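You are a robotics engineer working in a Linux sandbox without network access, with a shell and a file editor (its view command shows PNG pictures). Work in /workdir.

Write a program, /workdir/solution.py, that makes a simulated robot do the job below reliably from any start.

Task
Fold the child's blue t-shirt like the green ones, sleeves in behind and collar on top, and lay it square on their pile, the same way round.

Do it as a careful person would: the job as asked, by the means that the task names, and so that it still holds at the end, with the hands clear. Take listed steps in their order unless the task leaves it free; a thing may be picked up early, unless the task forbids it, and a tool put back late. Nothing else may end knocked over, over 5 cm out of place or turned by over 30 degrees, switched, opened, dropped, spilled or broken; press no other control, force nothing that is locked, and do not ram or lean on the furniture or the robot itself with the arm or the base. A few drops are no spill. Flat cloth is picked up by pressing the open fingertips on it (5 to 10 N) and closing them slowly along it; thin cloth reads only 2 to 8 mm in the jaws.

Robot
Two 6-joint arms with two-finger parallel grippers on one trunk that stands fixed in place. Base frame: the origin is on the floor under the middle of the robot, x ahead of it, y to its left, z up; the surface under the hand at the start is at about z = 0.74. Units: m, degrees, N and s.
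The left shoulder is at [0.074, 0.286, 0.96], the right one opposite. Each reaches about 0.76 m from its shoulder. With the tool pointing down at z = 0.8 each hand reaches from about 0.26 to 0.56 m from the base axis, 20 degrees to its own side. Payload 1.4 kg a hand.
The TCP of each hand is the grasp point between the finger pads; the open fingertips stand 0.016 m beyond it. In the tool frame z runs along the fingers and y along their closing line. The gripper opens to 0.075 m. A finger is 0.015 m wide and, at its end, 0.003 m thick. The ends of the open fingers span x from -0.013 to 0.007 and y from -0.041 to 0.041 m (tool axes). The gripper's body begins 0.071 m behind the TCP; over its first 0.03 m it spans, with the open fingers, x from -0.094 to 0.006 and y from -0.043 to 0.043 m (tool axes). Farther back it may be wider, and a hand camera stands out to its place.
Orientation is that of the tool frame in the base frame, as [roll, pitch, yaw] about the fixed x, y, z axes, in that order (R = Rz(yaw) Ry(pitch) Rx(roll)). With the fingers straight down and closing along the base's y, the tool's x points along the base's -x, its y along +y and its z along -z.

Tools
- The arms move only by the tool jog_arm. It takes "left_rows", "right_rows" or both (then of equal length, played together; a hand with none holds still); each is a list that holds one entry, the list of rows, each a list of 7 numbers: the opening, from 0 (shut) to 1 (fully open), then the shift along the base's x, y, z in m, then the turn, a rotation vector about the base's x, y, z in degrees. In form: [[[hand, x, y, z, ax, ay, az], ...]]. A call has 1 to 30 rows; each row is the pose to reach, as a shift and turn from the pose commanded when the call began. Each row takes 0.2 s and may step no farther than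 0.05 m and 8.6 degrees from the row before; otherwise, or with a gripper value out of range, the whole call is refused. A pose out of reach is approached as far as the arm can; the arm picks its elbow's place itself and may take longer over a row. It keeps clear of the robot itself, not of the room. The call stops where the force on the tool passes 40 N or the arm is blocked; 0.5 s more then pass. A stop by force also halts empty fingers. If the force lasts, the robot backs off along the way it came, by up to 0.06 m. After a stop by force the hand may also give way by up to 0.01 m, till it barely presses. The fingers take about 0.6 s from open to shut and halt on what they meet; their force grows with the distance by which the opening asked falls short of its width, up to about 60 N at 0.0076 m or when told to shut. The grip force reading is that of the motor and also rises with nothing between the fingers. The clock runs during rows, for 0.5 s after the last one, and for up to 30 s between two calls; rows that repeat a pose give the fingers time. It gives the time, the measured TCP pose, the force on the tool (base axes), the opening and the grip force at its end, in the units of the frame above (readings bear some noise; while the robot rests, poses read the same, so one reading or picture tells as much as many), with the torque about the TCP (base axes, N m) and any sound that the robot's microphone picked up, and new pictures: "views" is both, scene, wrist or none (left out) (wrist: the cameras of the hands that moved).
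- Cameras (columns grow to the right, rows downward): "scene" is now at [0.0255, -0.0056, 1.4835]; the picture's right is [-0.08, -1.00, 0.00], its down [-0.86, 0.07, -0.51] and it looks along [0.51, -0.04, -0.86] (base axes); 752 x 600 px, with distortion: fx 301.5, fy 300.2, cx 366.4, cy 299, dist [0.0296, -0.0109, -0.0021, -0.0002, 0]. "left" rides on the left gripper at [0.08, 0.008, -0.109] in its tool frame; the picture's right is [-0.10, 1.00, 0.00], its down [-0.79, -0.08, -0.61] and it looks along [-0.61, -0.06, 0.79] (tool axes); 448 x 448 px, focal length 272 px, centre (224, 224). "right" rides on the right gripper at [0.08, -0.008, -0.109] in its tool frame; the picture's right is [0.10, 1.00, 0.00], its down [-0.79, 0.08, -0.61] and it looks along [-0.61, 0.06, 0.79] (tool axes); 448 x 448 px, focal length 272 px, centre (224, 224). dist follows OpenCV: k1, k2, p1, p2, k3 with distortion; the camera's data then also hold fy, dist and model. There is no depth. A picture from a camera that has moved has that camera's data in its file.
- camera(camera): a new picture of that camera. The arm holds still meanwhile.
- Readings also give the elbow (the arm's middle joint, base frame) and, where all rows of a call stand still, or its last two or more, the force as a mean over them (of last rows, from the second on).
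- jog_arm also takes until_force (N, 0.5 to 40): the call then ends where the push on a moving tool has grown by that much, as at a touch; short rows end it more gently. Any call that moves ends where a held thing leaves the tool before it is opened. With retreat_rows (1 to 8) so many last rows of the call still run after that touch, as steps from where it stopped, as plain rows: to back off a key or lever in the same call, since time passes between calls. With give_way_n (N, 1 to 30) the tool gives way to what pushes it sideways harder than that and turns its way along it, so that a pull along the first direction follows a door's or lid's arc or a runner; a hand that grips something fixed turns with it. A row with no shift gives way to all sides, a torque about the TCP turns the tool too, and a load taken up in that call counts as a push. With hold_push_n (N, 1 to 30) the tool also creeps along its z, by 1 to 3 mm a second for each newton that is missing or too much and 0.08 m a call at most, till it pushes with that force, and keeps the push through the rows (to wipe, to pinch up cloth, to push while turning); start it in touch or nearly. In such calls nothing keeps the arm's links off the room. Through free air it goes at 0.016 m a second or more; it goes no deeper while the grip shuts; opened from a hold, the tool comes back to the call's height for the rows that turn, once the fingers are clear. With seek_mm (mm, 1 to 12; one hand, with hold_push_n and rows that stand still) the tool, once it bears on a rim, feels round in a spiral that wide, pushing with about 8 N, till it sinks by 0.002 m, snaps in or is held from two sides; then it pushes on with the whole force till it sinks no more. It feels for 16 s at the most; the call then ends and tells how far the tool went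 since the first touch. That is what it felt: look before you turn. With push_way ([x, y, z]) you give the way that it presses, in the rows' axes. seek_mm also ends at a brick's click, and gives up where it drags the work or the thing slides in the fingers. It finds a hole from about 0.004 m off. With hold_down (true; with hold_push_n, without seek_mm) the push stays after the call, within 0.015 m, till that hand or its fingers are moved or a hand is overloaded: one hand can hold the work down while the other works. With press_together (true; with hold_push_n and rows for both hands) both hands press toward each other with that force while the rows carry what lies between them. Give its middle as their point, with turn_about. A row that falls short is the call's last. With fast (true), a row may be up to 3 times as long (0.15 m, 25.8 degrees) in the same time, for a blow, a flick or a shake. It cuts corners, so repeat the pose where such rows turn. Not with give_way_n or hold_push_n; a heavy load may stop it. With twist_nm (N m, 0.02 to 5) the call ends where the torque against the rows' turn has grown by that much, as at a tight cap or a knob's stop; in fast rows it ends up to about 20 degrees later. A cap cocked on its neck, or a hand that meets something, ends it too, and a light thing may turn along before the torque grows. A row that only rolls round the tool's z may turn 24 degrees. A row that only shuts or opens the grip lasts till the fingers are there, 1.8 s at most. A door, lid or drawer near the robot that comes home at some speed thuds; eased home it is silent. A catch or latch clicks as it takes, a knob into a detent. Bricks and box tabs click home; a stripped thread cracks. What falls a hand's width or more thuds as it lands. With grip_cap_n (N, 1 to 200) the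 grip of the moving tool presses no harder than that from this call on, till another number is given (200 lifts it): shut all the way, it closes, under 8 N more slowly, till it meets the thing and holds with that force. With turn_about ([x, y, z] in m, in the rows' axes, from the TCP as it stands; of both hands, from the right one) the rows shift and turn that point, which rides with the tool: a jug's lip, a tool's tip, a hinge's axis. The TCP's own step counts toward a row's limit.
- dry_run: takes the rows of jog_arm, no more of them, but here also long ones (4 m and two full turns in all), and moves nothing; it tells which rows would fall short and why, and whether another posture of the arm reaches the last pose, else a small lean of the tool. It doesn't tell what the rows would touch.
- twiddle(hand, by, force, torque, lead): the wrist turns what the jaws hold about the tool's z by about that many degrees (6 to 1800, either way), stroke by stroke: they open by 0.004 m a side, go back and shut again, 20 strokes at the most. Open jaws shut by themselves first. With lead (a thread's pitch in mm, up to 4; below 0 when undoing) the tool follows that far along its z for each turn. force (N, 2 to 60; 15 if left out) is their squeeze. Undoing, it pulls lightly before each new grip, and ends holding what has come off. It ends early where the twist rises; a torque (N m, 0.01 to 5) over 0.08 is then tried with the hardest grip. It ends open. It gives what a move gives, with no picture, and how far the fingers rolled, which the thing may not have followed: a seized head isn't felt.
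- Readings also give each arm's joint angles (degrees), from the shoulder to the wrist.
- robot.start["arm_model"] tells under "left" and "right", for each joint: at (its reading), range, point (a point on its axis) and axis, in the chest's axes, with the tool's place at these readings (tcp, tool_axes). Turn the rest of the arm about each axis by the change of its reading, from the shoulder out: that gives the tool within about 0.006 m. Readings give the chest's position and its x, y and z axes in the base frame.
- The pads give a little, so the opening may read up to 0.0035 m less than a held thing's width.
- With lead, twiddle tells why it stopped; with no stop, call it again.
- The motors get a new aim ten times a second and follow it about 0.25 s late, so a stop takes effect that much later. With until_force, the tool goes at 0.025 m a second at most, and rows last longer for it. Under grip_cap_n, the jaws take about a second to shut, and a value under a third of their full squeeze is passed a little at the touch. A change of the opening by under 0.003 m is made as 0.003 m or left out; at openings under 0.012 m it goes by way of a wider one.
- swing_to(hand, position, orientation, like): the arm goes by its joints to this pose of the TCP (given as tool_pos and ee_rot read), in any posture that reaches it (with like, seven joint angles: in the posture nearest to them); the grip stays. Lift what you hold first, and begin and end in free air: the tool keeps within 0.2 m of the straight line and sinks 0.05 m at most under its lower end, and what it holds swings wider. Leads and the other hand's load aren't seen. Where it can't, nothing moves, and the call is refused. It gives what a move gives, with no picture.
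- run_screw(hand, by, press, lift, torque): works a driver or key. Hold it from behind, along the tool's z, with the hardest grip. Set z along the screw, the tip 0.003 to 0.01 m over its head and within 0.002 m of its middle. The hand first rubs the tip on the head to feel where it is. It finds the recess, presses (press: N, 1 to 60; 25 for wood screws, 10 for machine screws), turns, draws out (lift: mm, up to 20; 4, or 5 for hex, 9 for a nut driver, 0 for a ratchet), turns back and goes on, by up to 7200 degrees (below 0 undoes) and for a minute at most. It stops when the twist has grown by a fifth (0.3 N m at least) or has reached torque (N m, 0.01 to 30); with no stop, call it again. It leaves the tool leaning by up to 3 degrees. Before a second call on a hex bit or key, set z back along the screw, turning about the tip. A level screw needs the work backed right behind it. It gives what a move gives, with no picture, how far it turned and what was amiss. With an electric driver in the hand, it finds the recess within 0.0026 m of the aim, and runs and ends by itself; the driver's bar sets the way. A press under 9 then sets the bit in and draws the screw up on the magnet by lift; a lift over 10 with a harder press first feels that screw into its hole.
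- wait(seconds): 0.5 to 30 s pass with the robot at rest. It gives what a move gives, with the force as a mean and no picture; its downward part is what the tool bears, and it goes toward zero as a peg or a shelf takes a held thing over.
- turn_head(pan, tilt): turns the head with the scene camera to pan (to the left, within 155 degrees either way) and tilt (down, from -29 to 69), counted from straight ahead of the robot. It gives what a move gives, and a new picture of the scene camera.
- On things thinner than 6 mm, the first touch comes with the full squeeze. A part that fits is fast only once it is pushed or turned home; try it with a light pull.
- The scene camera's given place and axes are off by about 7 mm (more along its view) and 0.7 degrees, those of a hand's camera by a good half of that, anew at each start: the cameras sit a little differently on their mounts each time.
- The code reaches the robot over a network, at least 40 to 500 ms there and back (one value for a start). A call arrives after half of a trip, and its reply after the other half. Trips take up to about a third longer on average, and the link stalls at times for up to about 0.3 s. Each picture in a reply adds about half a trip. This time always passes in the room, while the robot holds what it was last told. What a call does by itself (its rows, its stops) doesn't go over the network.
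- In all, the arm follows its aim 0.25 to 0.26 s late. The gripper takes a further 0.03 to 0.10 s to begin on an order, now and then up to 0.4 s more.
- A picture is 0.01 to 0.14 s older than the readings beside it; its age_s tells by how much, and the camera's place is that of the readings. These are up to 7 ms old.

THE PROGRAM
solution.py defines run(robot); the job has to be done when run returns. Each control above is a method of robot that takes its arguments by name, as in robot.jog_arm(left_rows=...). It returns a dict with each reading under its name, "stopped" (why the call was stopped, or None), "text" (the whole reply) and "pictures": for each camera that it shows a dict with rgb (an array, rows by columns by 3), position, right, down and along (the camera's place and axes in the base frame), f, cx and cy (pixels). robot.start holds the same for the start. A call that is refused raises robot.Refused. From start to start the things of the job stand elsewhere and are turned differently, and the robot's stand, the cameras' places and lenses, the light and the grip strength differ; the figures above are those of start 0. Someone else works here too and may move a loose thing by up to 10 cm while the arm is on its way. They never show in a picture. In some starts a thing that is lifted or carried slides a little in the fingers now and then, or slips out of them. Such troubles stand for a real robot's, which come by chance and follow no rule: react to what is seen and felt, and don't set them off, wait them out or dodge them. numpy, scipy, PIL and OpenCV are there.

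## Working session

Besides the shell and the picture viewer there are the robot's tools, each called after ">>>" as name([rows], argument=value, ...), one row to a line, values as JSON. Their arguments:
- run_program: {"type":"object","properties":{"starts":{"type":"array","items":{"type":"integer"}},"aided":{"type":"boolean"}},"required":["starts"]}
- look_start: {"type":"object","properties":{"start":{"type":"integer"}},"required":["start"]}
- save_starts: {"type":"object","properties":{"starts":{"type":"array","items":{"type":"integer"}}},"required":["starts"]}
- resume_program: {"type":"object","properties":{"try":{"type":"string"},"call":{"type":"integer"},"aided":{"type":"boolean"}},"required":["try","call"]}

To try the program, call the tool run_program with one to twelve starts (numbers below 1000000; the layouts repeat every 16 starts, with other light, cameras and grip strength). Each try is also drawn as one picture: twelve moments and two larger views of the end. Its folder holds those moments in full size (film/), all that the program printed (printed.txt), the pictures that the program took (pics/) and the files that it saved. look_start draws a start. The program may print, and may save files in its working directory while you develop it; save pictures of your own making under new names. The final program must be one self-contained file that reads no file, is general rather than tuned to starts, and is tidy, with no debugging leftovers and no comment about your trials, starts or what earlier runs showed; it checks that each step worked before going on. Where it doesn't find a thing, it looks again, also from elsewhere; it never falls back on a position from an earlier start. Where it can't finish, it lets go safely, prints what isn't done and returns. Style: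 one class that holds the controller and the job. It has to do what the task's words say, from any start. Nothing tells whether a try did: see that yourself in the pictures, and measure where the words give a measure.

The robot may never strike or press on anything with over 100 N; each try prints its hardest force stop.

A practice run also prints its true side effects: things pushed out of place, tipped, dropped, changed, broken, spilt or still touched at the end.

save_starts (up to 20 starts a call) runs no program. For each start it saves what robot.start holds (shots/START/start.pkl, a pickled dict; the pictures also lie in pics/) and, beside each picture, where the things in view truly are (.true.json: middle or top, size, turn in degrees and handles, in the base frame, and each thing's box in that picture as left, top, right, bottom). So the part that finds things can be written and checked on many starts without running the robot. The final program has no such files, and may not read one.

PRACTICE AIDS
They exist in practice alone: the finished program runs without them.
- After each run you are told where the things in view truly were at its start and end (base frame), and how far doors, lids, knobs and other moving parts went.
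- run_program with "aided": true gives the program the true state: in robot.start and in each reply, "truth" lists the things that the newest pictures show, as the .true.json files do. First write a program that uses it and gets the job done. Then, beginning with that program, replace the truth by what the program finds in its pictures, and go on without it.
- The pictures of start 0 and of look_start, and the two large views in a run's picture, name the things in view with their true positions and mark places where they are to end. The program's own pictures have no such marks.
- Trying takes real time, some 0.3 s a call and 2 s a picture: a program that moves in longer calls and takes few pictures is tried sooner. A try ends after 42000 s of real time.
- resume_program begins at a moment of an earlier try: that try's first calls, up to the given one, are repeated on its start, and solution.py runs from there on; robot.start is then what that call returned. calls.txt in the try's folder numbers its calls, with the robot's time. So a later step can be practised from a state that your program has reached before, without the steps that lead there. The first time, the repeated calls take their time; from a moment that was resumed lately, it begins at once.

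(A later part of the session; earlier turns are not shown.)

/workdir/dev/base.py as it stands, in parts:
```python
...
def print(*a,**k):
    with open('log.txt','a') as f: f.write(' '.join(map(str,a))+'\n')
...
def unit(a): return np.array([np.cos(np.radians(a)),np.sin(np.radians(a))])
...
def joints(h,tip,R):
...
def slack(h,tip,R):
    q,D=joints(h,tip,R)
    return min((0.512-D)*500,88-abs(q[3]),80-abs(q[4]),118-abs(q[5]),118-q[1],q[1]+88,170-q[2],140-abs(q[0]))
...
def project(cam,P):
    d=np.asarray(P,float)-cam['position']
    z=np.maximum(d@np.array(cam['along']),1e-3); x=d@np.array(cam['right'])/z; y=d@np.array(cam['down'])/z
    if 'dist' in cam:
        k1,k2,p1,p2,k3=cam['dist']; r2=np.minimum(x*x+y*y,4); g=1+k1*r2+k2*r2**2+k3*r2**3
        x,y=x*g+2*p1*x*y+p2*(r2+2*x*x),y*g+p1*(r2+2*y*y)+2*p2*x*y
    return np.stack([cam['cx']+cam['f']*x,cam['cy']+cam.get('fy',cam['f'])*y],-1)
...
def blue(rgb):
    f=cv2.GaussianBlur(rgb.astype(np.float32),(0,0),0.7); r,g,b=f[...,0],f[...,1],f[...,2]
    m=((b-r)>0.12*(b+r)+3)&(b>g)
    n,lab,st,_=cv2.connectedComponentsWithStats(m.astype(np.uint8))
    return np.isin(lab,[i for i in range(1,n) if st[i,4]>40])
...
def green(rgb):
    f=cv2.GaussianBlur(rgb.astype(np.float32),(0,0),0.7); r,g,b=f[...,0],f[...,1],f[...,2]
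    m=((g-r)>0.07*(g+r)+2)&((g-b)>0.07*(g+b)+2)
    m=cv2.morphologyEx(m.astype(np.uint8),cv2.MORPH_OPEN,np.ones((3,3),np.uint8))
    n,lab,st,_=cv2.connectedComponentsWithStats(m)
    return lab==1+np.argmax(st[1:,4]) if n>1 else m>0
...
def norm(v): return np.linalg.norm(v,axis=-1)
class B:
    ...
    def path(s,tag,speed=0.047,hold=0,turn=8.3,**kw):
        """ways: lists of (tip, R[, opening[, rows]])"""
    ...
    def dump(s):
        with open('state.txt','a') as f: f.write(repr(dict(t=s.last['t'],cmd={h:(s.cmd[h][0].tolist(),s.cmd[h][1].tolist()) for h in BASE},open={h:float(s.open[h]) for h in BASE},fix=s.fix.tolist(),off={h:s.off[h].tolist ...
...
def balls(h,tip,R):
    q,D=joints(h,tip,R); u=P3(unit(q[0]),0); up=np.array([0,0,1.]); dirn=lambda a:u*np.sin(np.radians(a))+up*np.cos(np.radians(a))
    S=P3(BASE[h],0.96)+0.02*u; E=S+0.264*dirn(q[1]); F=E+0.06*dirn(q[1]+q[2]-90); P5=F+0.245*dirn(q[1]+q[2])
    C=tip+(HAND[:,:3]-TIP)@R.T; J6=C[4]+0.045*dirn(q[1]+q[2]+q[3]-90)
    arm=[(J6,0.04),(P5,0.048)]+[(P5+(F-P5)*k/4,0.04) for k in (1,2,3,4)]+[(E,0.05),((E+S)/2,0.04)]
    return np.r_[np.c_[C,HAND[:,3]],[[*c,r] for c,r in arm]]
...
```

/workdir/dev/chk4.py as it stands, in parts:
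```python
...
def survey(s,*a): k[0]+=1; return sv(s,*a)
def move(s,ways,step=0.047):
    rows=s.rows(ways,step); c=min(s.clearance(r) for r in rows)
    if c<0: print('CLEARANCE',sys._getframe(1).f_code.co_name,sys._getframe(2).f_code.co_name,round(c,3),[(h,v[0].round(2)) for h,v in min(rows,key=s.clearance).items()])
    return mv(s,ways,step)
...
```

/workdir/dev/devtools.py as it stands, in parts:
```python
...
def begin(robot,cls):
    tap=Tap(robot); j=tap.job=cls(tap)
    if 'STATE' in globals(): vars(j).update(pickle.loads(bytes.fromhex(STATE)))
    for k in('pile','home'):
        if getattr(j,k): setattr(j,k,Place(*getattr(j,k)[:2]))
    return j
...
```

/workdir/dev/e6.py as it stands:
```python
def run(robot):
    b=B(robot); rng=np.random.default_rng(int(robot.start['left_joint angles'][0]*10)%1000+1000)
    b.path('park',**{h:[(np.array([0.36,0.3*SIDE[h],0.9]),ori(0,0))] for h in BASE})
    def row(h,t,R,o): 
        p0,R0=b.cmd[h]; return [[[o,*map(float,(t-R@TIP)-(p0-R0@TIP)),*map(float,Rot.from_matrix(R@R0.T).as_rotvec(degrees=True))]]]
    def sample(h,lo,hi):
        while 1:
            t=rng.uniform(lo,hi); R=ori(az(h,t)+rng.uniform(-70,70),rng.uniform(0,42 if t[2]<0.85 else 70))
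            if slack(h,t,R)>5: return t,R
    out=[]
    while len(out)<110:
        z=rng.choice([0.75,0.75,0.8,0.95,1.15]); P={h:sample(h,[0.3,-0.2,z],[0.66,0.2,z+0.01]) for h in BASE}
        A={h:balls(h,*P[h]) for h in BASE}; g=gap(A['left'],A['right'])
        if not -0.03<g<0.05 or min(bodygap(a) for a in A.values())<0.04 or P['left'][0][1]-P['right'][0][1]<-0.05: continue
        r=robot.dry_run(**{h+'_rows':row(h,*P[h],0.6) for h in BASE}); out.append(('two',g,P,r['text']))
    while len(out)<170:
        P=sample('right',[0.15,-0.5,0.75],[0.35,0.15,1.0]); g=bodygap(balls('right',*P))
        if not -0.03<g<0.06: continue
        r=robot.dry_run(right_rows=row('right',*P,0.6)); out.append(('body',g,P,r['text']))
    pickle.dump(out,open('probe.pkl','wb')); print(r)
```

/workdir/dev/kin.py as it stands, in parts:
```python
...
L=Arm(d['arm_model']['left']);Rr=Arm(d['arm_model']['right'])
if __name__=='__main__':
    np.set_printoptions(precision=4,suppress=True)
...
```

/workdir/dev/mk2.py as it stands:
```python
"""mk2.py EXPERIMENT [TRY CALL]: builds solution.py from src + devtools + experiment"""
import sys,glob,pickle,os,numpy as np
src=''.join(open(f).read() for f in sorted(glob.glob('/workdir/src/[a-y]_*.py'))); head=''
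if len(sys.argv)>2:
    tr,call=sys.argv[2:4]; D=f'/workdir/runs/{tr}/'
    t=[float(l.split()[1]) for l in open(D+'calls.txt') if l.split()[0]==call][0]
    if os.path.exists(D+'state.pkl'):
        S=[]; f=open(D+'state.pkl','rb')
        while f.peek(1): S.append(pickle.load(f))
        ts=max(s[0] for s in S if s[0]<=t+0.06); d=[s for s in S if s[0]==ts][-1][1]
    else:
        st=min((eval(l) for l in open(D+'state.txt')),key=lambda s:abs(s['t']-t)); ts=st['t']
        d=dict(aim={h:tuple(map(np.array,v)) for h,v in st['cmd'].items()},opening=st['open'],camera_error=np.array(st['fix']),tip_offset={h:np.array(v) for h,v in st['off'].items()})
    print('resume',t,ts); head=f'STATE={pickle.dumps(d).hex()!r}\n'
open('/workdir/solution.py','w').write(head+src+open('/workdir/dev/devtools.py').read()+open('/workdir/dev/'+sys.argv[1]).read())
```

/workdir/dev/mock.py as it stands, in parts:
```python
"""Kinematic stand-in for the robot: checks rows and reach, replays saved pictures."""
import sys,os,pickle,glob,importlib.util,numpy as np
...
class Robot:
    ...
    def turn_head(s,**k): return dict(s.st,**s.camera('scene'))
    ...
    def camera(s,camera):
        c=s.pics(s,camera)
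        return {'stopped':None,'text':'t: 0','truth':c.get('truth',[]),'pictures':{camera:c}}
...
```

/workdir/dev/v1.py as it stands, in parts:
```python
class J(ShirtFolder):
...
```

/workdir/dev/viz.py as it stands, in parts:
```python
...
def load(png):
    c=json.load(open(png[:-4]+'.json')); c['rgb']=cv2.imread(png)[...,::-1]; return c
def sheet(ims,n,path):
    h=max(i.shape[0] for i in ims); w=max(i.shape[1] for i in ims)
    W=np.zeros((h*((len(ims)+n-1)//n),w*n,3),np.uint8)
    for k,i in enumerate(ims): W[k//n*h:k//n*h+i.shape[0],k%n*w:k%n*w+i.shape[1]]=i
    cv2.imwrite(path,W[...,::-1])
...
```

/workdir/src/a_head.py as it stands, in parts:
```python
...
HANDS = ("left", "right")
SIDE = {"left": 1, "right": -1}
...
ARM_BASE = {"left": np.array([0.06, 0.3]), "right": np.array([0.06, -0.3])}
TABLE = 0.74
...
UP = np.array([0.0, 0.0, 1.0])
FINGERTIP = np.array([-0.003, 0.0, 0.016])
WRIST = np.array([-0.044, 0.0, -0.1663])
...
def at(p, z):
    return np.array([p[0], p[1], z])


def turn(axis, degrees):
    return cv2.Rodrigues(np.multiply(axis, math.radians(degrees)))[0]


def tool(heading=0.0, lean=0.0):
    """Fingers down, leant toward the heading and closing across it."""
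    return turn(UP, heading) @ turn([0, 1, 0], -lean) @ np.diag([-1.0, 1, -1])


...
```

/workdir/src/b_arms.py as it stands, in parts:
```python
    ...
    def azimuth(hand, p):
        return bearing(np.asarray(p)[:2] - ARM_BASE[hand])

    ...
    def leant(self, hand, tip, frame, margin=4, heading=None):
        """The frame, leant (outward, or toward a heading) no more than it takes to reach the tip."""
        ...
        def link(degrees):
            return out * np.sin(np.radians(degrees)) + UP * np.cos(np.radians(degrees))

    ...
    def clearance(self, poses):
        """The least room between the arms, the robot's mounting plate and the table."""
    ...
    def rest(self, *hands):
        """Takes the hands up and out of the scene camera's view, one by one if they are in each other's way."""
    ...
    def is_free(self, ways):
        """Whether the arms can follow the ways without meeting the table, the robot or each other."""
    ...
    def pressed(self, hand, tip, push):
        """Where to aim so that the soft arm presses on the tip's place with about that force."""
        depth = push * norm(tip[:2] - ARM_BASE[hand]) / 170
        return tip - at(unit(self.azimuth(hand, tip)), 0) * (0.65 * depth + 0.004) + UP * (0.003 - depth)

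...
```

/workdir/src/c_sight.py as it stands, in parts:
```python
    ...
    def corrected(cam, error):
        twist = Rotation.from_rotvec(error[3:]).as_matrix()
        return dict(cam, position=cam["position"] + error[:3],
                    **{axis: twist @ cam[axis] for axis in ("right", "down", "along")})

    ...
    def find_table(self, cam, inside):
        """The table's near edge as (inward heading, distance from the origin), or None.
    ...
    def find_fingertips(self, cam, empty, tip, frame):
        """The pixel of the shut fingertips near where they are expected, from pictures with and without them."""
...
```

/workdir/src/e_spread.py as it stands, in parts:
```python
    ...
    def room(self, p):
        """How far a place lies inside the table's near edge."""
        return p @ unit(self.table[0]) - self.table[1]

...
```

View /workdir/tmp/r.png

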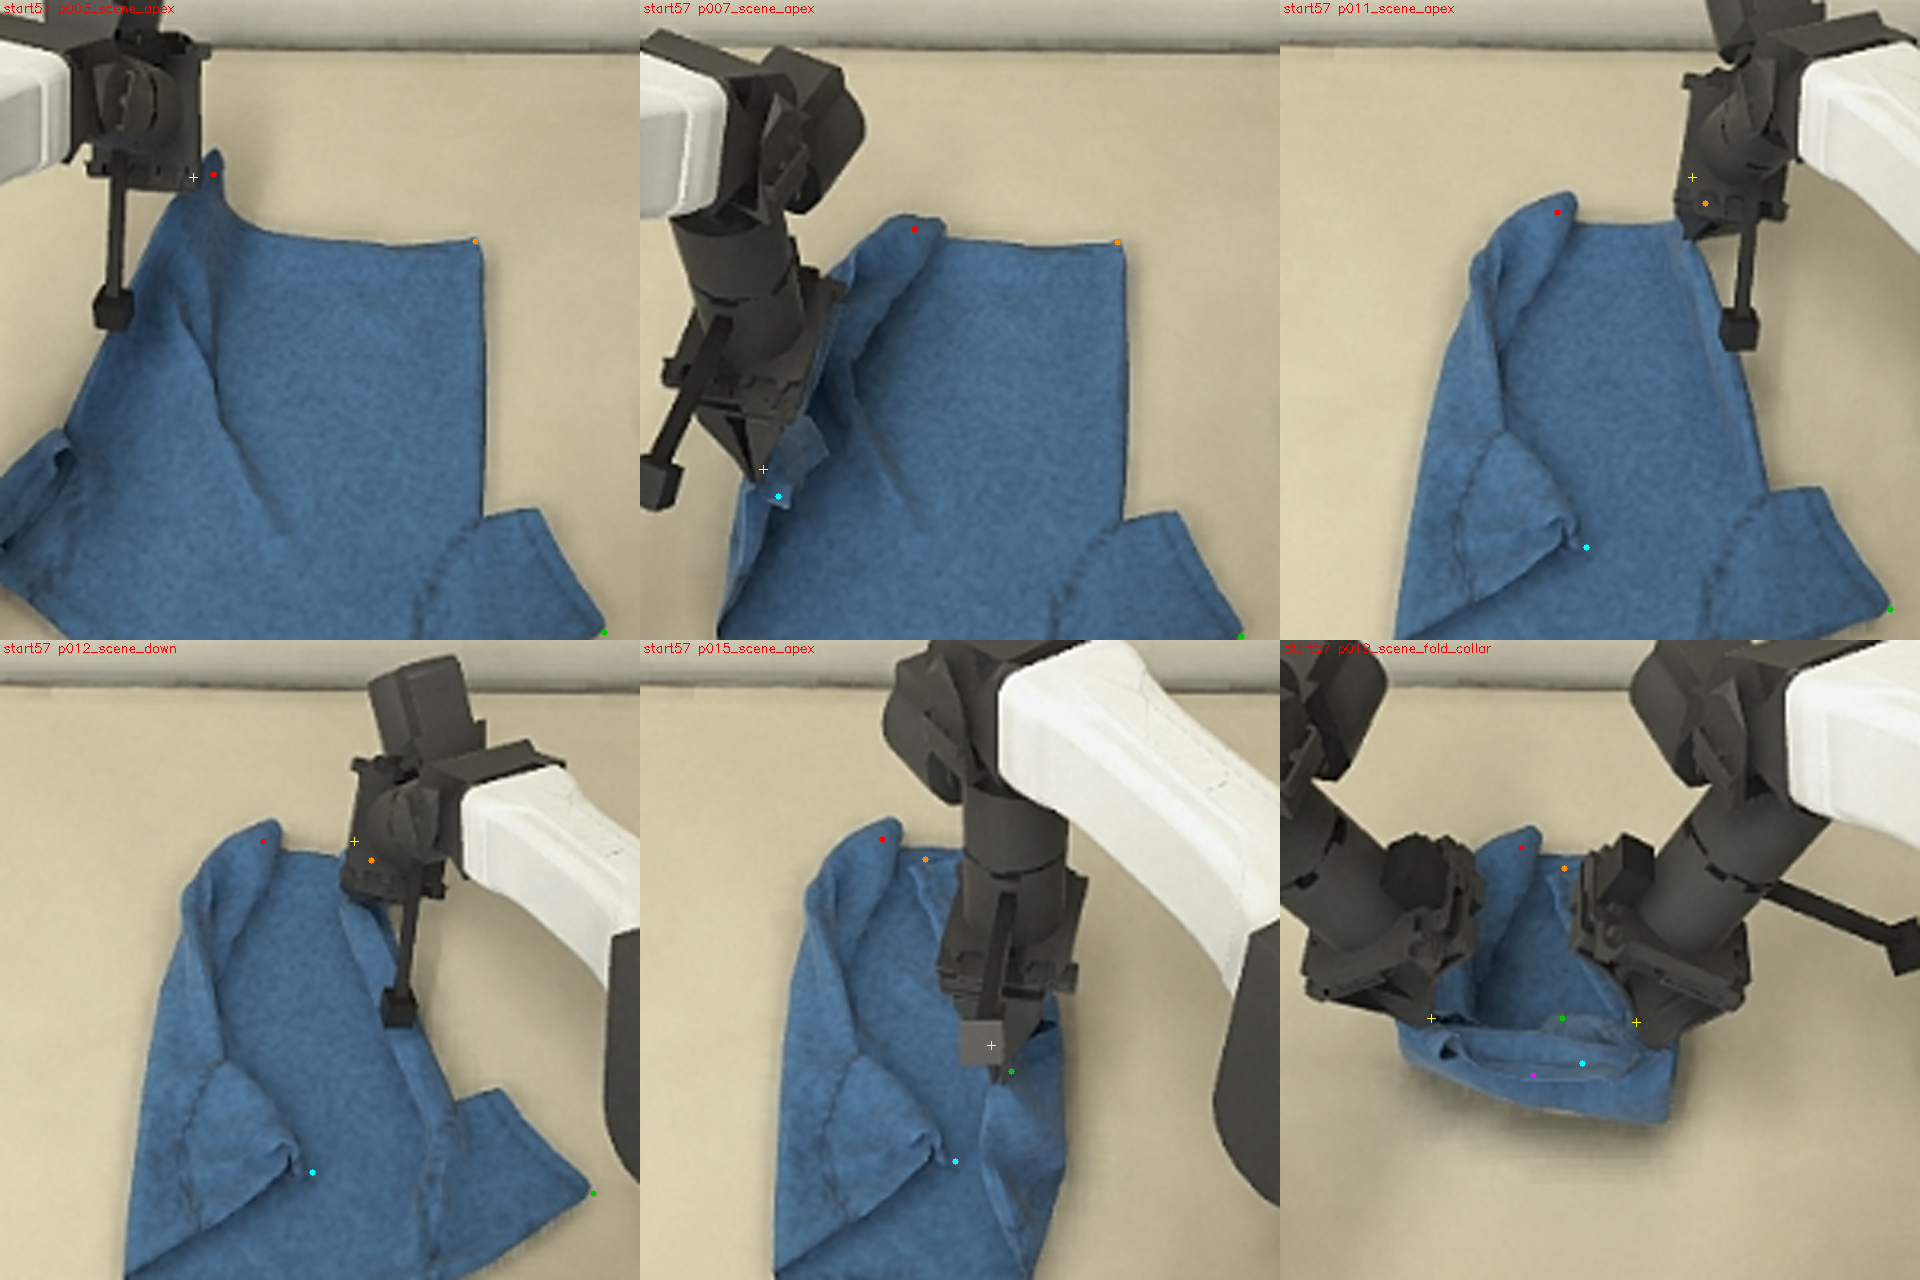

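```bash
cd /workdir; cat > dev/v2.py <<'EOF'
def forward(hand,q):
    out=at(unit(q[0]),0); link=lambda d: out*math.sin(math.radians(d))+UP*math.cos(math.radians(d))
    frame=tool(q[0],180-q[1:4].sum())@turn([1,0,0],-q[4])@turn(UP,q[5])
    wrist=at(ARM_BASE[hand],0.96)+0.02*out+0.264*link(q[1])+0.2522*link(q[1]+q[2]-math.degrees(0.2402))+0.074*link(q[1:4].sum())
    return wrist+frame@(FINGERTIP-WRIST),frame
def visible(j,cam,hand,tip,frame):
    B=j.balls(hand,tip,frame)[2:]; ray=cam['position']-tip; ray/=norm(ray); d=B[:,:3]-tip
    return (norm(d-np.outer(np.maximum(d@ray,0),ray))-B[:,3]).min()
def run(robot):
    j=begin(robot,ShirtFolder); j.rest(*HANDS); j.reading=robot.turn_head(pan=0,tilt=58); O=j.survey(); empty=j.cam
    j.table=j.find_table(empty,O.mean(axis=0)); rng=np.random.default_rng(1); data=[]
    plain=(empty["rgb"].max(axis=2)>100)&~j.blue(empty)&~j.green(empty); free=cv2.distanceTransform(plain.astype(np.uint8),cv2.DIST_L2,5)
    fr=lambda p: free[tuple(np.clip(project(empty,p)[::-1].astype(int),0,np.subtract(free.shape,1)))]
    for hand in HANDS:
        for touch,N in((0,16),(1,8)):
            n=0
            for _ in range(6000):
                r=rng.uniform(0.25,0.5) if n%2 else rng.uniform(0.5,0.68); p=ARM_BASE[hand]+r*unit(rng.uniform(-65,35)*SIDE[hand])
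                if p[0]<0.28 or j.room(p)<0.04 or abs(p[1])>0.55: continue
                tip=at(p,TABLE if touch else 0.85)
                if fr(tip)<20: continue
                way=j.azimuth(hand,p)+rng.uniform(-100,100); frame=j.leant(hand,tip,tool(way,rng.choice([0,28])),5,way if touch else None)
                if j.slack(hand,tip,frame)<4 or j.clearance({hand:(tip,frame)})<0.015: continue
                B=j.balls(hand,tip,frame)
                if touch and fr(at(B[5],TABLE))<15 or not touch and (visible(j,empty,hand,tip,frame)<0.02 or B[5,2]<0.86): continue
                hi=at(p,0.88); w={hand:[(at(j.aim[hand][0],max(0.88,j.aim[hand][0][2])),j.aim[hand][1],0.0),(hi,frame),(tip+0.03*UP*touch,frame,None,3)]}
                if not j.is_free(w): continue
                j.move(w)
                if touch: j.move({hand:[(j.pressed(hand,tip,0),frame,None,2),(j.pressed(hand,tip,4),frame,None,2),(j.pressed(hand,tip,4),frame,None,2)]})
                cam=robot.camera(camera='scene')['pictures']['scene']; edge=j.tip(hand)+0.01*j.frame(hand)[:,0]
                px=j.find_fingertips(cam,empty,edge,j.frame(hand)); u,v=np.clip(project(cam,edge).astype(int),40,[711,559])
                data.append(dict(hand=hand,touch=touch,tip=j.tip(hand),frame=j.frame(hand),aim=j.aim[hand],q=j.reading[hand+'_joint angles'] if hand+'_joint angles' in j.reading else None,px=px,o=(u-40,v-40),crop=cam['rgb'][v-40:v+40,u-40:u+40].copy()))
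                n+=1
                if n==N: break
        j.rest(hand)
    pickle.dump((empty,data),open('cal.pkl','wb'))
EOF
cat > /tmp/t.py <<'EOF'
import sys; sys.path.insert(0,'/workdir/dev'); from lib import *
exec(open('/workdir/dev/v2.py').read())
for h in HANDS:
    tip=np.array([0.5,0.1,0.8]); f=turn([1,0,0],12)@tool(-50*SIDE[h],25); q,_=j.joints(h,tip,f); t,g=forward(h,q); print(q,t-tip,np.abs(f-g).max())
print([k for k in R_.start])
EOF
python /tmp/t.py; cat dev/chk4.py dev/mock.py
```

```text
[-26.663  44.918  80.105  37.501   0.418  25.087] [-0.  0.  0.] 2.7755575615628914e-16
[38.716 59.034 58.825 29.343 12.956 -5.709] [ 0. -0.  0.] 1.1102230246251565e-16
['stopped', 'text', 't', 'left_tool_pos', 'left_ee_rot', 'left_force', 'left_ft_torque', 'left_gripper_width', 'left_finger_force', 'left_joint angles', 'left_elbow', 'right_tool_pos', 'right_ee_rot', 'right_force', 'right_ft_torque', 'right_gripper_width', 'right_finger_force', 'right_joint angles', 'right_elbow', 'chest position', 'chest axes', 'head pan, tilt', 'pictures', 'arm_model']
"""chk4.py START PIC...: mock run; survey pictures are played in order"""
import sys,pickle,glob; sys.path.insert(0,'/workdir/dev'); import mock,numpy as np
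from scipy.spatial.transform import Rotation as Rot
pics=[pickle.load(open(glob.glob(f)[0],'rb')) for f in sys.argv[2:]]; m=mock.load(); k=[-1]
r=mock.Robot(int(sys.argv[1]),lambda s,c:pics[min(max(k[0],0),len(pics)-1)])
S=m.ShirtFolder; S.has_moved=lambda s,c:False; S.corrected=staticmethod(lambda c,e:c); sv=S.survey; mv=S.move
def survey(s,*a): k[0]+=1; return sv(s,*a)
def move(s,ways,step=0.047):
    rows=s.rows(ways,step); c=min(s.clearance(r) for r in rows)
    if c<0: print('CLEARANCE',sys._getframe(1).f_code.co_name,sys._getframe(2).f_code.co_name,round(c,3),[(h,v[0].round(2)) for h,v in min(rows,key=s.clearance).items()])
    return mv(s,ways,step)
S.tighten=lambda s,*a:0.28; pr=[True,False]; S.shows_print=lambda s,c:pr.pop(0) if pr else False; S.survey=survey; S.move=move
if hasattr(m,'STATE'):
    d=pickle.loads(bytes.fromhex(m.STATE))
    for h in ('left','right'):
        p,R=d['aim'][h]; r.st[h+'_tool_pos']=list(p-R@m.FINGERTIP-d['tip_offset'][h]); r.st[h+'_ee_rot']=list(Rot.from_matrix(R).as_euler('xyz',degrees=True))
    r.start=r.st
try: m.run(r)
finally: print(''.join(l[:130].rstrip()+'\n' for l in open('log.txt') if 'truth' not in l and 'rest<' not in l),'ok',r.st['t'])
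"""Kinematic stand-in for the robot: checks rows and reach, replays saved pictures."""
import sys,os,pickle,glob,importlib.util,numpy as np
from scipy.spatial.transform import Rotation as Rot
sys.path.insert(0,'/workdir/dev'); import base
class Robot:
    class Refused(Exception): pass
    def __init__(s,start,pics):
        s.start=pickle.load(open(f'/workdir/shots/{start}/start.pkl','rb')); s.st=dict(s.start); s.pics=pics; s.k=0; s.calls=0
    def jog_arm(s,fast=False,**kw):
        s.st=dict(s.st,text='t: 0',stopped=None); s.calls+=1
        assert len({len(kw[k][0]) for k in kw if k.endswith('rows') and k!='retreat_rows'})==1
        for h in('left','right'):
            if h+'_rows' not in kw: continue
            rows=np.array(kw[h+'_rows'][0]); assert 1<=len(rows)<=30 and np.isfinite(rows).all(); m=3 if fast else 1
            p=np.array(s.st[h+'_tool_pos']); R=Rot.from_euler('xyz',s.st[h+'_ee_rot'],degrees=True); q=np.zeros(7); worst=(9,)
            for r in rows:
                assert 0<=r[0]<=1 and np.linalg.norm(r[1:4]-q[1:4])<=0.05*m and (Rot.from_rotvec(r[4:],degrees=True)*Rot.from_rotvec(q[4:],degrees=True).inv()).magnitude()<=np.radians(8.6*m),r
                q=r; RR=(Rot.from_rotvec(r[4:],degrees=True)*R); t=p+r[1:4]+RR.as_matrix()@base.TIP
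                worst=min(worst,(base.slack(h,t,RR.as_matrix()),tuple(t.round(3).tolist()),tuple(base.joints(h,t,RR.as_matrix())[0].round().tolist())))
            if worst[0]<-1: print('call',s.calls,h,'OUT OF REACH',worst)
            s.st[h+'_tool_pos']=list(p+q[1:4]); s.st[h+'_ee_rot']=list(RR.as_euler('xyz',degrees=True)); s.st[h+'_gripper_width']=max(q[0]*0.075,0.004)
        s.st['t']+=0.2*len(rows)+0.7
        return s.st
    def turn_head(s,**k): return dict(s.st,**s.camera('scene'))
    def dry_run(s,**k): return {'text':'every row is in reach'}
    def wait(s,seconds): return s.st
    def camera(s,camera):
        c=s.pics(s,camera)
        return {'stopped':None,'text':'t: 0','truth':c.get('truth',[]),'pictures':{camera:c}}
def load():
    os.makedirs('/workdir/tmp/mock',exist_ok=True); os.chdir('/workdir/tmp/mock')
    for f in glob.glob('*'): os.remove(f)
    sp=importlib.util.spec_from_file_location('sol','/workdir/solution.py'); m=importlib.util.module_from_spec(sp); sp.loader.exec_module(m); return m
```

```bash
cd /workdir; python dev/mk2.py v2.py; time python dev/chk4.py 9 runs/035_start57/p001* 2>&1 | tail -30
```

```text
run<<module> t=123.3 w=3 |r [ 0.515 -0.512  0.85 ] e[0 0 0] F[ 0 -1  1] w4.0
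run<<module> t=128.2 w=3 |r [ 0.456 -0.171  0.88 ] e[0 0 0] F[ 0 -1  1] w4.0
run<<module> t=129.7 w=3 |r [ 0.453 -0.154  0.85 ] e[0 0 0] F[ 0 -1  1] w4.0
run<<module> t=134.0 w=3 |r [ 0.596 -0.114  0.85 ] e[0 0 0] F[ 0 -1  1] w4.0
run<<module> t=136.1 w=3 |r [ 0.545 -0.182  0.85 ] e[0 0 0] F[ 0 -1  1] w4.0
run<<module> t=138.0 w=3 |r [ 0.558 -0.216  0.85 ] e[0 0 0] F[ 0 -1  1] w4.0
run<<module> t=141.1 w=3 |r [ 0.39  -0.509  0.85 ] e[0 0 0] F[ 0 -1  1] w4.0
run<<module> t=144.0 w=3 |r [ 0.515 -0.531  0.85 ] e[0 0 0] F[ 0 -1  1] w4.0
run<<module> t=146.9 w=4 |r [ 0.539 -0.213  0.85 ] e[0 0 0] F[ 0 -1  1] w4.0
run<<module> t=150.4 w=4 |r [ 0.592 -0.487  0.85 ] e[0 0 0] F[ 0 -1  1] w4.0
run<<module> t=154.9 w=4 |r [ 0.388 -0.48   0.85 ] e[0 0 0] F[ 0 -1  1] w4.0
run<<module> t=159.0 w=4 |r [ 0.594 -0.181  0.85 ] e[0 0 0] F[ 0 -1  1] w4.0
run<<module> t=163.1 w=4 |r [ 0.498 -0.194  0.85 ] e[0 0 0] F[ 0 -1  1] w4.0
run<<module> t=166.4 w=4 |r [0.314 0.137 0.77 ] e[0 0 0] F[ 0 -1  1] w4.0
run<<module> t=168.3 w=4 |r [0.308 0.127 0.731] e[0 0 0] F[ 0 -1  1] w4.0
run<<module> t=173.2 w=4 |r [ 0.379 -0.517  0.77 ] e[0 0 0] F[ 0 -1  1] w4.0
run<<module> t=175.1 w=4 |r [ 0.37  -0.511  0.734] e[0 0 0] F[ 0 -1  1] w4.0
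run<<module> t=180.6 w=4 |r [0.336 0.198 0.77 ] e[0 0 0] F[ 0 -1  1] w4.0
run<<module> t=182.5 w=4 |r [0.33  0.187 0.73 ] e[0 0 0] F[ 0 -1  1] w4.0
run<<module> t=186.2 w=4 |r [ 0.288 -0.146  0.77 ] e[0 0 0] F[ 0 -1  1] w4.0
run<<module> t=188.1 w=4 |r [ 0.281 -0.15   0.737] e[0 0 0] F[ 0 -1  1] w4.0
run<<module> t=193.0 w=4 |r [ 0.58  -0.208  0.77 ] e[0 0 0] F[ 0 -1  1] w4.0
run<<module> t=194.9 w=4 |r [ 0.569 -0.21   0.731] e[0 0 0] F[ 0 -1  1] w4.0
run<<module> t=199.0 w=4 |r [ 0.312 -0.146  0.77 ] e[0 0 0] F[ 0 -1  1] w4.0
run<<module> t=200.9 w=4 |r [ 0.305 -0.15   0.736] e[0 0 0] F[ 0 -1  1] w4.0
run<<module> t=204.6 w=4 |r [ 0.555 -0.218  0.77 ] e[0 0 0] F[ 0 -1  1] w4.0
run<<module> t=206.5 w=4 |r [ 0.544 -0.22   0.731] e[0 0 0] F[ 0 -1  1] w4.0
run<<module> t=211.0 w=5 |r [ 0.335 -0.1    0.77 ] e[0 0 0] F[ 0 -1  1] w4.0
run<<module> t=212.9 w=5 |r [ 0.327 -0.105  0.735] e[0 0 0] F[ 0 -1  1] w4.0
 ok 219.3000000000001
real	0m5.359s
user	0m5.440s
sys	0m0.126s
```

>>> run_program(starts=[57,54,58,59,60,51], aided=true)

```text
start 57: the program ran to its end; ended at 253 s after 167 calls; force stops 0; side effects: none; picture: runs/037_start57/film.png
truly, at the start (base frame, m): blue t-shirt middle [0.454, -0.022, 0.766], its own corners (two of the hem, then the upper outer ends) [[0.472, -0.027, 0.741], [0.432, 0.027, 0.741], [0.407, 0.06, 0.745], [0.527, -0.089, 0.741]], the middle of its top edge [0.442, 0.092, 0.741], 24% lying open; folded green t-shirt middle [0.462, -0.37, 0.771], turned -86.0 degrees; folded green t-shirt middle [0.462, -0.365, 0.75], turned -89.0 degrees
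truly, at the end (base frame, m): blue t-shirt middle [0.454, -0.022, 0.766], its own corners (two of the hem, then the upper outer ends) [[0.472, -0.027, 0.741], [0.432, 0.027, 0.741], [0.407, 0.06, 0.745], [0.527, -0.089, 0.741]], the middle of its top edge [0.442, 0.092, 0.741], 24% lying open; folded green t-shirt middle [0.462, -0.37, 0.771], turned -86.0 degrees; folded green t-shirt middle [0.462, -0.365, 0.75], turned -89.0 degrees

start 54: the program ran to its end; ended at 256 s after 166 calls; force stops 0; side effects: none; picture: runs/037_start54/film.png
truly, at the start (base frame, m): blue t-shirt middle [0.497, -0.086, 0.766], its own corners (two of the hem, then the upper outer ends) [[0.516, -0.085, 0.741], [0.461, -0.046, 0.741], [0.427, -0.022, 0.745], [0.588, -0.126, 0.741]], the middle of its top edge [0.45, 0.019, 0.741], 24% lying open; folded green t-shirt middle [0.505, -0.413, 0.771], turned -108.0 degrees; folded green t-shirt middle [0.503, -0.409, 0.75], turned -110.0 degrees
truly, at the end (base frame, m): blue t-shirt middle [0.497, -0.086, 0.766], its own corners (two of the hem, then the upper outer ends) [[0.516, -0.085, 0.741], [0.461, -0.046, 0.741], [0.427, -0.022, 0.745], [0.588, -0.126, 0.741]], the middle of its top edge [0.45, 0.019, 0.741], 24% lying open; folded green t-shirt middle [0.505, -0.413, 0.771], turned -108.0 degrees; folded green t-shirt middle [0.503, -0.409, 0.75], turned -110.0 degrees

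start 58: the program ran to its end; ended at 219 s after 165 calls; force stops 0; side effects: none; picture: runs/037_start58/film.png
truly, at the start (base frame, m): blue t-shirt middle [0.413, -0.151, 0.766], its own corners (two of the hem, then the upper outer ends) [[0.43, -0.157, 0.741], [0.395, -0.1, 0.741], [0.373, -0.065, 0.745], [0.48, -0.224, 0.741]], the middle of its top edge [0.41, -0.036, 0.741], 24% lying open; folded green t-shirt middle [0.451, -0.463, 0.771], turned -85.0 degrees; folded green t-shirt middle [0.451, -0.457, 0.75], turned -87.0 degrees
truly, at the end (base frame, m): blue t-shirt middle [0.413, -0.151, 0.766], its own corners (two of the hem, then the upper outer ends) [[0.43, -0.157, 0.741], [0.395, -0.1, 0.741], [0.373, -0.065, 0.745], [0.48, -0.224, 0.741]], the middle of its top edge [0.41, -0.036, 0.741], 24% lying open; folded green t-shirt middle [0.451, -0.463, 0.771], turned -85.0 degrees; folded green t-shirt middle [0.451, -0.457, 0.75], turned -87.0 degrees

start 59: the program ran to its end; ended at 222 s after 165 calls; force stops 0; side effects: none; picture: runs/037_start59/film.png
truly, at the start (base frame, m): blue t-shirt middle [0.527, -0.16, 0.766], its own corners (two of the hem, then the upper outer ends) [[0.546, -0.164, 0.741], [0.504, -0.112, 0.741], [0.478, -0.079, 0.745], [0.603, -0.224, 0.741]], the middle of its top edge [0.511, -0.046, 0.741], 24% lying open; folded green t-shirt middle [0.421, -0.469, 0.771], turned -88.0 degrees; folded green t-shirt middle [0.419, -0.465, 0.75], turned -90.0 degrees
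truly, at the end (base frame, m): blue t-shirt middle [0.527, -0.16, 0.766], its own corners (two of the hem, then the upper outer ends) [[0.546, -0.164, 0.741], [0.504, -0.112, 0.741], [0.478, -0.079, 0.745], [0.603, -0.224, 0.741]], the middle of its top edge [0.511, -0.046, 0.741], 24% lying open; folded green t-shirt middle [0.421, -0.469, 0.771], turned -88.0 degrees; folded green t-shirt middle [0.419, -0.465, 0.75], turned -90.0 degrees

start 60: the program ran to its end; ended at 242 s after 165 calls; force stops 0; side effects: none; picture: runs/037_start60/film.png
truly, at the start (base frame, m): blue t-shirt middle [0.433, -0.046, 0.766], its own corners (two of the hem, then the upper outer ends) [[0.452, -0.049, 0.741], [0.407, 0.0, 0.741], [0.378, 0.031, 0.745], [0.513, -0.105, 0.741]], the middle of its top edge [0.409, 0.066, 0.741], 24% lying open; folded green t-shirt middle [0.536, -0.441, 0.771], turned -117.0 degrees; folded green t-shirt middle [0.534, -0.432, 0.75], turned -120.0 degrees
truly, at the end (base frame, m): blue t-shirt middle [0.433, -0.046, 0.766], its own corners (two of the hem, then the upper outer ends) [[0.452, -0.049, 0.741], [0.407, 0.0, 0.741], [0.378, 0.031, 0.745], [0.513, -0.105, 0.741]], the middle of its top edge [0.409, 0.066, 0.741], 24% lying open; folded green t-shirt middle [0.536, -0.441, 0.771], turned -117.0 degrees; folded green t-shirt middle [0.534, -0.432, 0.75], turned -120.0 degrees

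start 51: the program ran to its end; ended at 213 s after 166 calls; force stops 0; side effects: none; picture: runs/037_start51/film.png
truly, at the start (base frame, m): blue t-shirt middle [0.488, 0.094, 0.766], its own corners (two of the hem, then the upper outer ends) [[0.507, 0.095, 0.741], [0.452, 0.134, 0.741], [0.418, 0.158, 0.745], [0.579, 0.054, 0.741]], the middle of its top edge [0.441, 0.199, 0.741], 24% lying open; folded green t-shirt middle [0.537, -0.32, 0.771], turned -96.0 degrees; folded green t-shirt middle [0.536, -0.322, 0.75], turned -98.0 degrees
truly, at the end (base frame, m): blue t-shirt middle [0.488, 0.094, 0.766], its own corners (two of the hem, then the upper outer ends) [[0.507, 0.095, 0.741], [0.452, 0.134, 0.741], [0.418, 0.158, 0.745], [0.579, 0.054, 0.741]], the middle of its top edge [0.441, 0.199, 0.741], 24% lying open
```

```bash
cd /workdir; cat > dev/cal1.py <<'EOF'
import sys,glob; sys.path.insert(0,'/workdir/dev'); from lib import *
exec(open('/workdir/dev/v2.py').read())
def sensitivity(hand,q):
    t0,f0=forward(hand,q); J=[]
    for d in np.eye(6)*0.01:
        t,f=forward(hand,q+d); J.append(np.r_[t-t0,Rotation.from_matrix(f@f0.T).as_rotvec(degrees=True)]/0.01)
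    return np.array(J).T
def resid(x,empty,d):
    k=HANDS.index(d['hand']); q=j.joints(d['hand'],d['tip'],d['frame'])[0]; t,f=forward(d['hand'],q+x[6+6*k:12+6*k])
    if d['touch']: return np.array([(t[2]-0.007*abs(f[2,0])-TABLE)/0.0015])
    if d['px'] is None: return np.zeros(0)
    return (project(j.corrected(empty,x[:6]),t+EDGE*f[:,0])-d['px'])/1.2
EDGE=0.005
def fit(empty,data):
    return least_squares(lambda x:np.concatenate([resid(x,empty,d) for d in data]+[x/([0.007]*3+[0.01]*3+[3]*12)]),np.zeros(18),loss='soft_l1',f_scale=1.5,x_scale=[0.01]*6+[1]*12).x
if __name__=='__main__':
    ims=[]
    for D in sorted(glob.glob('/workdir/runs/037_*')):
        empty,data=load(D+'/cal.pkl'); x=fit(empty,data); print(D[-2:],'cam',np.round(x[:6]*1000),'L',x[6:12].round(1),'R',x[12:].round(1))
        for h in HANDS:
            for nm,y in(('raw',np.r_[x[:6],np.zeros(12)]),('fit',x)):
                print('  ',h,nm,'px',np.round([norm(resid(y,empty,d))*1.2 for d in data if d['hand']==h and not d['touch']],1),'z',np.round([resid(y,empty,d)[0]*1.5 for d in data if d['hand']==h and d['touch']]))
        if D[-2:] in('57','58'):
            for d in data:
                if d['touch']: continue
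                im=cv2.resize(d['crop'][15:65,15:65],None,fx=4.8,fy=4.8,interpolation=cv2.INTER_CUBIC); P=lambda u:tuple(((np.array(u)-d['o']-15+0.5)*4.8).astype(int).tolist())
                cam=j.corrected(empty,x[:6]); k=HANDS.index(d['hand']); t,f=forward(d['hand'],j.joints(d['hand'],d['tip'],d['frame'])[0]+x[6+6*k:12+6*k])
                cv2.drawMarker(im,P(project(cam,d['tip'])),(255,255,0),0,8); cv2.drawMarker(im,P(project(cam,t)),(0,255,0),0,8)
                if d['px'] is not None: cv2.circle(im,P(d['px']),2,(255,0,0),-1)
                ims.append(im)
    viz.sheet(ims,8,'/workdir/tmp/r.png')
EOF
python dev/cal1.py
```

```text
51 cam [-11.  -0.   1. -11.   1. -14.] L [-0.3  0.4 -0.5  1.4  0.3  3.8] R [-0.3 -0.3  1.1  1.8  1.9  1.1]
   left raw px [ 3.1  0.4  1.9  3.2  2.9  2.9  4.3  0.4  1.5  2.   1.3  1.5  3.8  2.8 12.1  0.6] z [0. 0. 1. 1. 2. 1. 3. 2.]
   left fit px [ 1.3  0.8  0.4  0.7  0.4  0.2  2.2  0.7  0.4  0.5  0.5  0.3  0.8  0.5 13.1  0.6] z [-0.  0. -0. -1. -0. -2.  1.  1.]
   right raw px [ 4.6  4.2  3.8  4.2  5.3  5.5  3.8  3.6  4.8  4.8  4.1 27.8  5.6  5.3  4.8  4. ] z [ 3.  3.  9. -1.  2.  3.  2.  4.]
   right fit px [ 0.4  1.4  1.4  0.2  1.3  0.6  0.4  0.6  0.4  1.4  2.4 23.7  0.7  0.3  0.6  0.7] z [-1.  3.  1. -1. -1. -2. -1.  2.]
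54 cam [-1.  1. -4. 15.  2. 13.] L [ 2.2  0.8 -0.8  3.8 -2.7  0.9] R [ 1.1  0.4 -0.8 -0.3  1.5 -0.7]
   left raw px [6.4 6.4 8.4 7.8 6.4 5.7 7.5 5.9 7.  6.7 7.8 4.6 7.4 5.8 8.3 6.3] z [ 6. -1.  7.  5.  9.  0. 12. -0.]
   left fit px [0.4 0.6 1.1 0.8 0.2 0.3 0.6 2.3 0.8 0.6 0.3 0.6 0.5 0.3 1.  0.3] z [ 0.  0. -1. -1. -1.  1.  3. -1.]
   right raw px [ 4.6  6.1  5.5  6.   7.   6.1  7.5  7.6 21.9  3.7 23.   7.6  6.2  5.5  6.9  6.9] z [-3. -0.  3. -2. -1.  1.  1. -2.]
   right fit px [ 1.8  1.   0.9  0.3  0.1  1.1  0.4  0.6 15.6  1.9 17.4  0.8  1.5  1.2  0.2  0.6] z [-2. -1.  2. -1.  0.  1.  1. -1.]
57 cam [-18.   6.   0. -18.  13. -21.] L [-1.9 -0.3  0.3 -0.4  0.7  1.8] R [-2.5  3.1 -4.7 10.7  3.6 -6.3]
   left raw px [ 6.   5.  25.2  5.6  8.1  3.7  5.8  5.8  5.7  7.6  6.3  4.9  6.1  6.7  6.3  2.3] z [-1. -1. -2. -2.  3. -1. -2. -2.]
   left fit px [ 0.8  0.6 18.6  0.9  1.8  1.4  0.5  0.4  1.3  1.2  0.4  0.6  0.4  1.3  1.   1.6] z [ 0.  0.  0. -1.  5. -1.  0. -1.]
   right raw px [16.1  7.4 16.6  6.2 14.3 14.9 17.   7.  17.1 16.2 16.   9.3 11.7 17.5 16.4  7.6] z [ 2.  3. 12. -1. -0. 12. 10.  3.]
   right fit px [0.9 2.9 1.1 3.8 3.4 1.8 0.9 2.7 1.2 1.7 1.6 1.7 1.  2.8 0.8 2.6] z [ 0.  1. -4. -0. -1.  6. -3.  5.]
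58 cam [-4. -3. -3. 16. 14.  3.] L [ 0.3  0.6 -0.9  4.2 -2.   1.5] R [ 2.8  0.2  0.7  1.8 -3.4  3.3]
   left raw px [ 5.5  4.   6.7  3.8  8.   4.5  8.6  4.1  6.2  4.4  6.9  5.3 19.3  3.8  5.9  4. ] z [  2.  -0.   7.   1. -20.   4.   6.   2.]
   left fit px [ 1.   0.5  1.8  0.9  3.2  0.5  9.4  0.6  1.   1.4  1.9  1.5 19.9  1.1  1.3  0.6] z [  1.   0.   0.  -0. -23.   3.  -0.  -1.]
   right raw px [19.6  6.  16.2  5.9 19.7  6.4  6.1  6.   6.6  5.7 17.3  6.5  6.2  5.5 16.8  6.4] z [ 4. -1.  6.  4.  7.  4.  7. -1.]
   right fit px [13.6  3.1 10.4  0.4 14.1  1.7  2.3  1.9  3.   0.7 10.3  4.1  3.8  1.  12.8  2.5] z [ 0. -2. -0.  1.  0.  2.  0. -3.]
59 cam [ 2. -5. -6. -0.  2.  3.] L [-0.4 -0.2  0.3  0.3 -0.5 -3.4] R [-0.9  1.1 -1.2  3.2  2.3 -2.6]
   left raw px [23.3 20.7  2.6  3.5  2.7  3.9  1.3  3.3  3.8  3.2  3.9  2.7 20.4  3.8  1.4  2.4] z [ 3. -2.  0. -2. -1. -1.  3. -0.]
   left fit px [24.1 21.9  0.2  0.9  0.7  1.1  1.4  0.7  0.6  0.1  0.5  1.1 18.   0.7  1.   0.6] z [ 3. -2.  0. -2. -1. -1.  3.  0.]
   right raw px [ 5.4  5.1  5.5  5.2  4.  14.3  4.3  3.4  5.9  4.1  3.   3.8  6.3  3.7  3.2  2.1] z [ 5.  1. 12.  0.  9. -1. 10.  2.]
   right fit px [ 0.5  0.7  1.2  1.9  1.4 15.7  1.4  0.7  0.9  0.9  0.6  0.6  1.2  0.8  0.5  0.6] z [-0. -0.  0.  1. -1. -1.  1.  0.]
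60 cam [-2. -5.  2.  1. 13. 13.] L [-0.1  1.  -1.3  5.4  2.5  0.5] R [ 1.7  0.5 -0.7  1.2  0.4 -0.5]
   left raw px [13.3  9.5  9.7  8.8  9.7  5.6  9.   5.4 10.1  8.  16.5  7.8 10.6  6.7 10.8  7.9] z [ 4. -0. 17.  4.  5.  3.  3.  0.]
   left fit px [15.7  2.2 16.   0.2  2.4  1.9  1.8  2.1  2.2  0.5 20.7  0.3  3.   1.   3.2  0.3] z [-0. -1.  3.  0. -2. -0.  1.  0.]
   right raw px [23.   6.7 21.9  6.5  7.6  5.8 25.   5.6  6.3  5.1  5.2  5.8  5.6  3.6  5.3  5.9] z [ 3. -0.  3. -1.  3. -1.  5.  1.]
   right fit px [17.1  0.8 23.3  0.5  0.4  1.  19.8  0.7  1.6  0.6  0.7  0.5  0.9  0.8  0.8  0.6] z [ 1. -2. -0. -1.  0. -1.  1.  0.]
```

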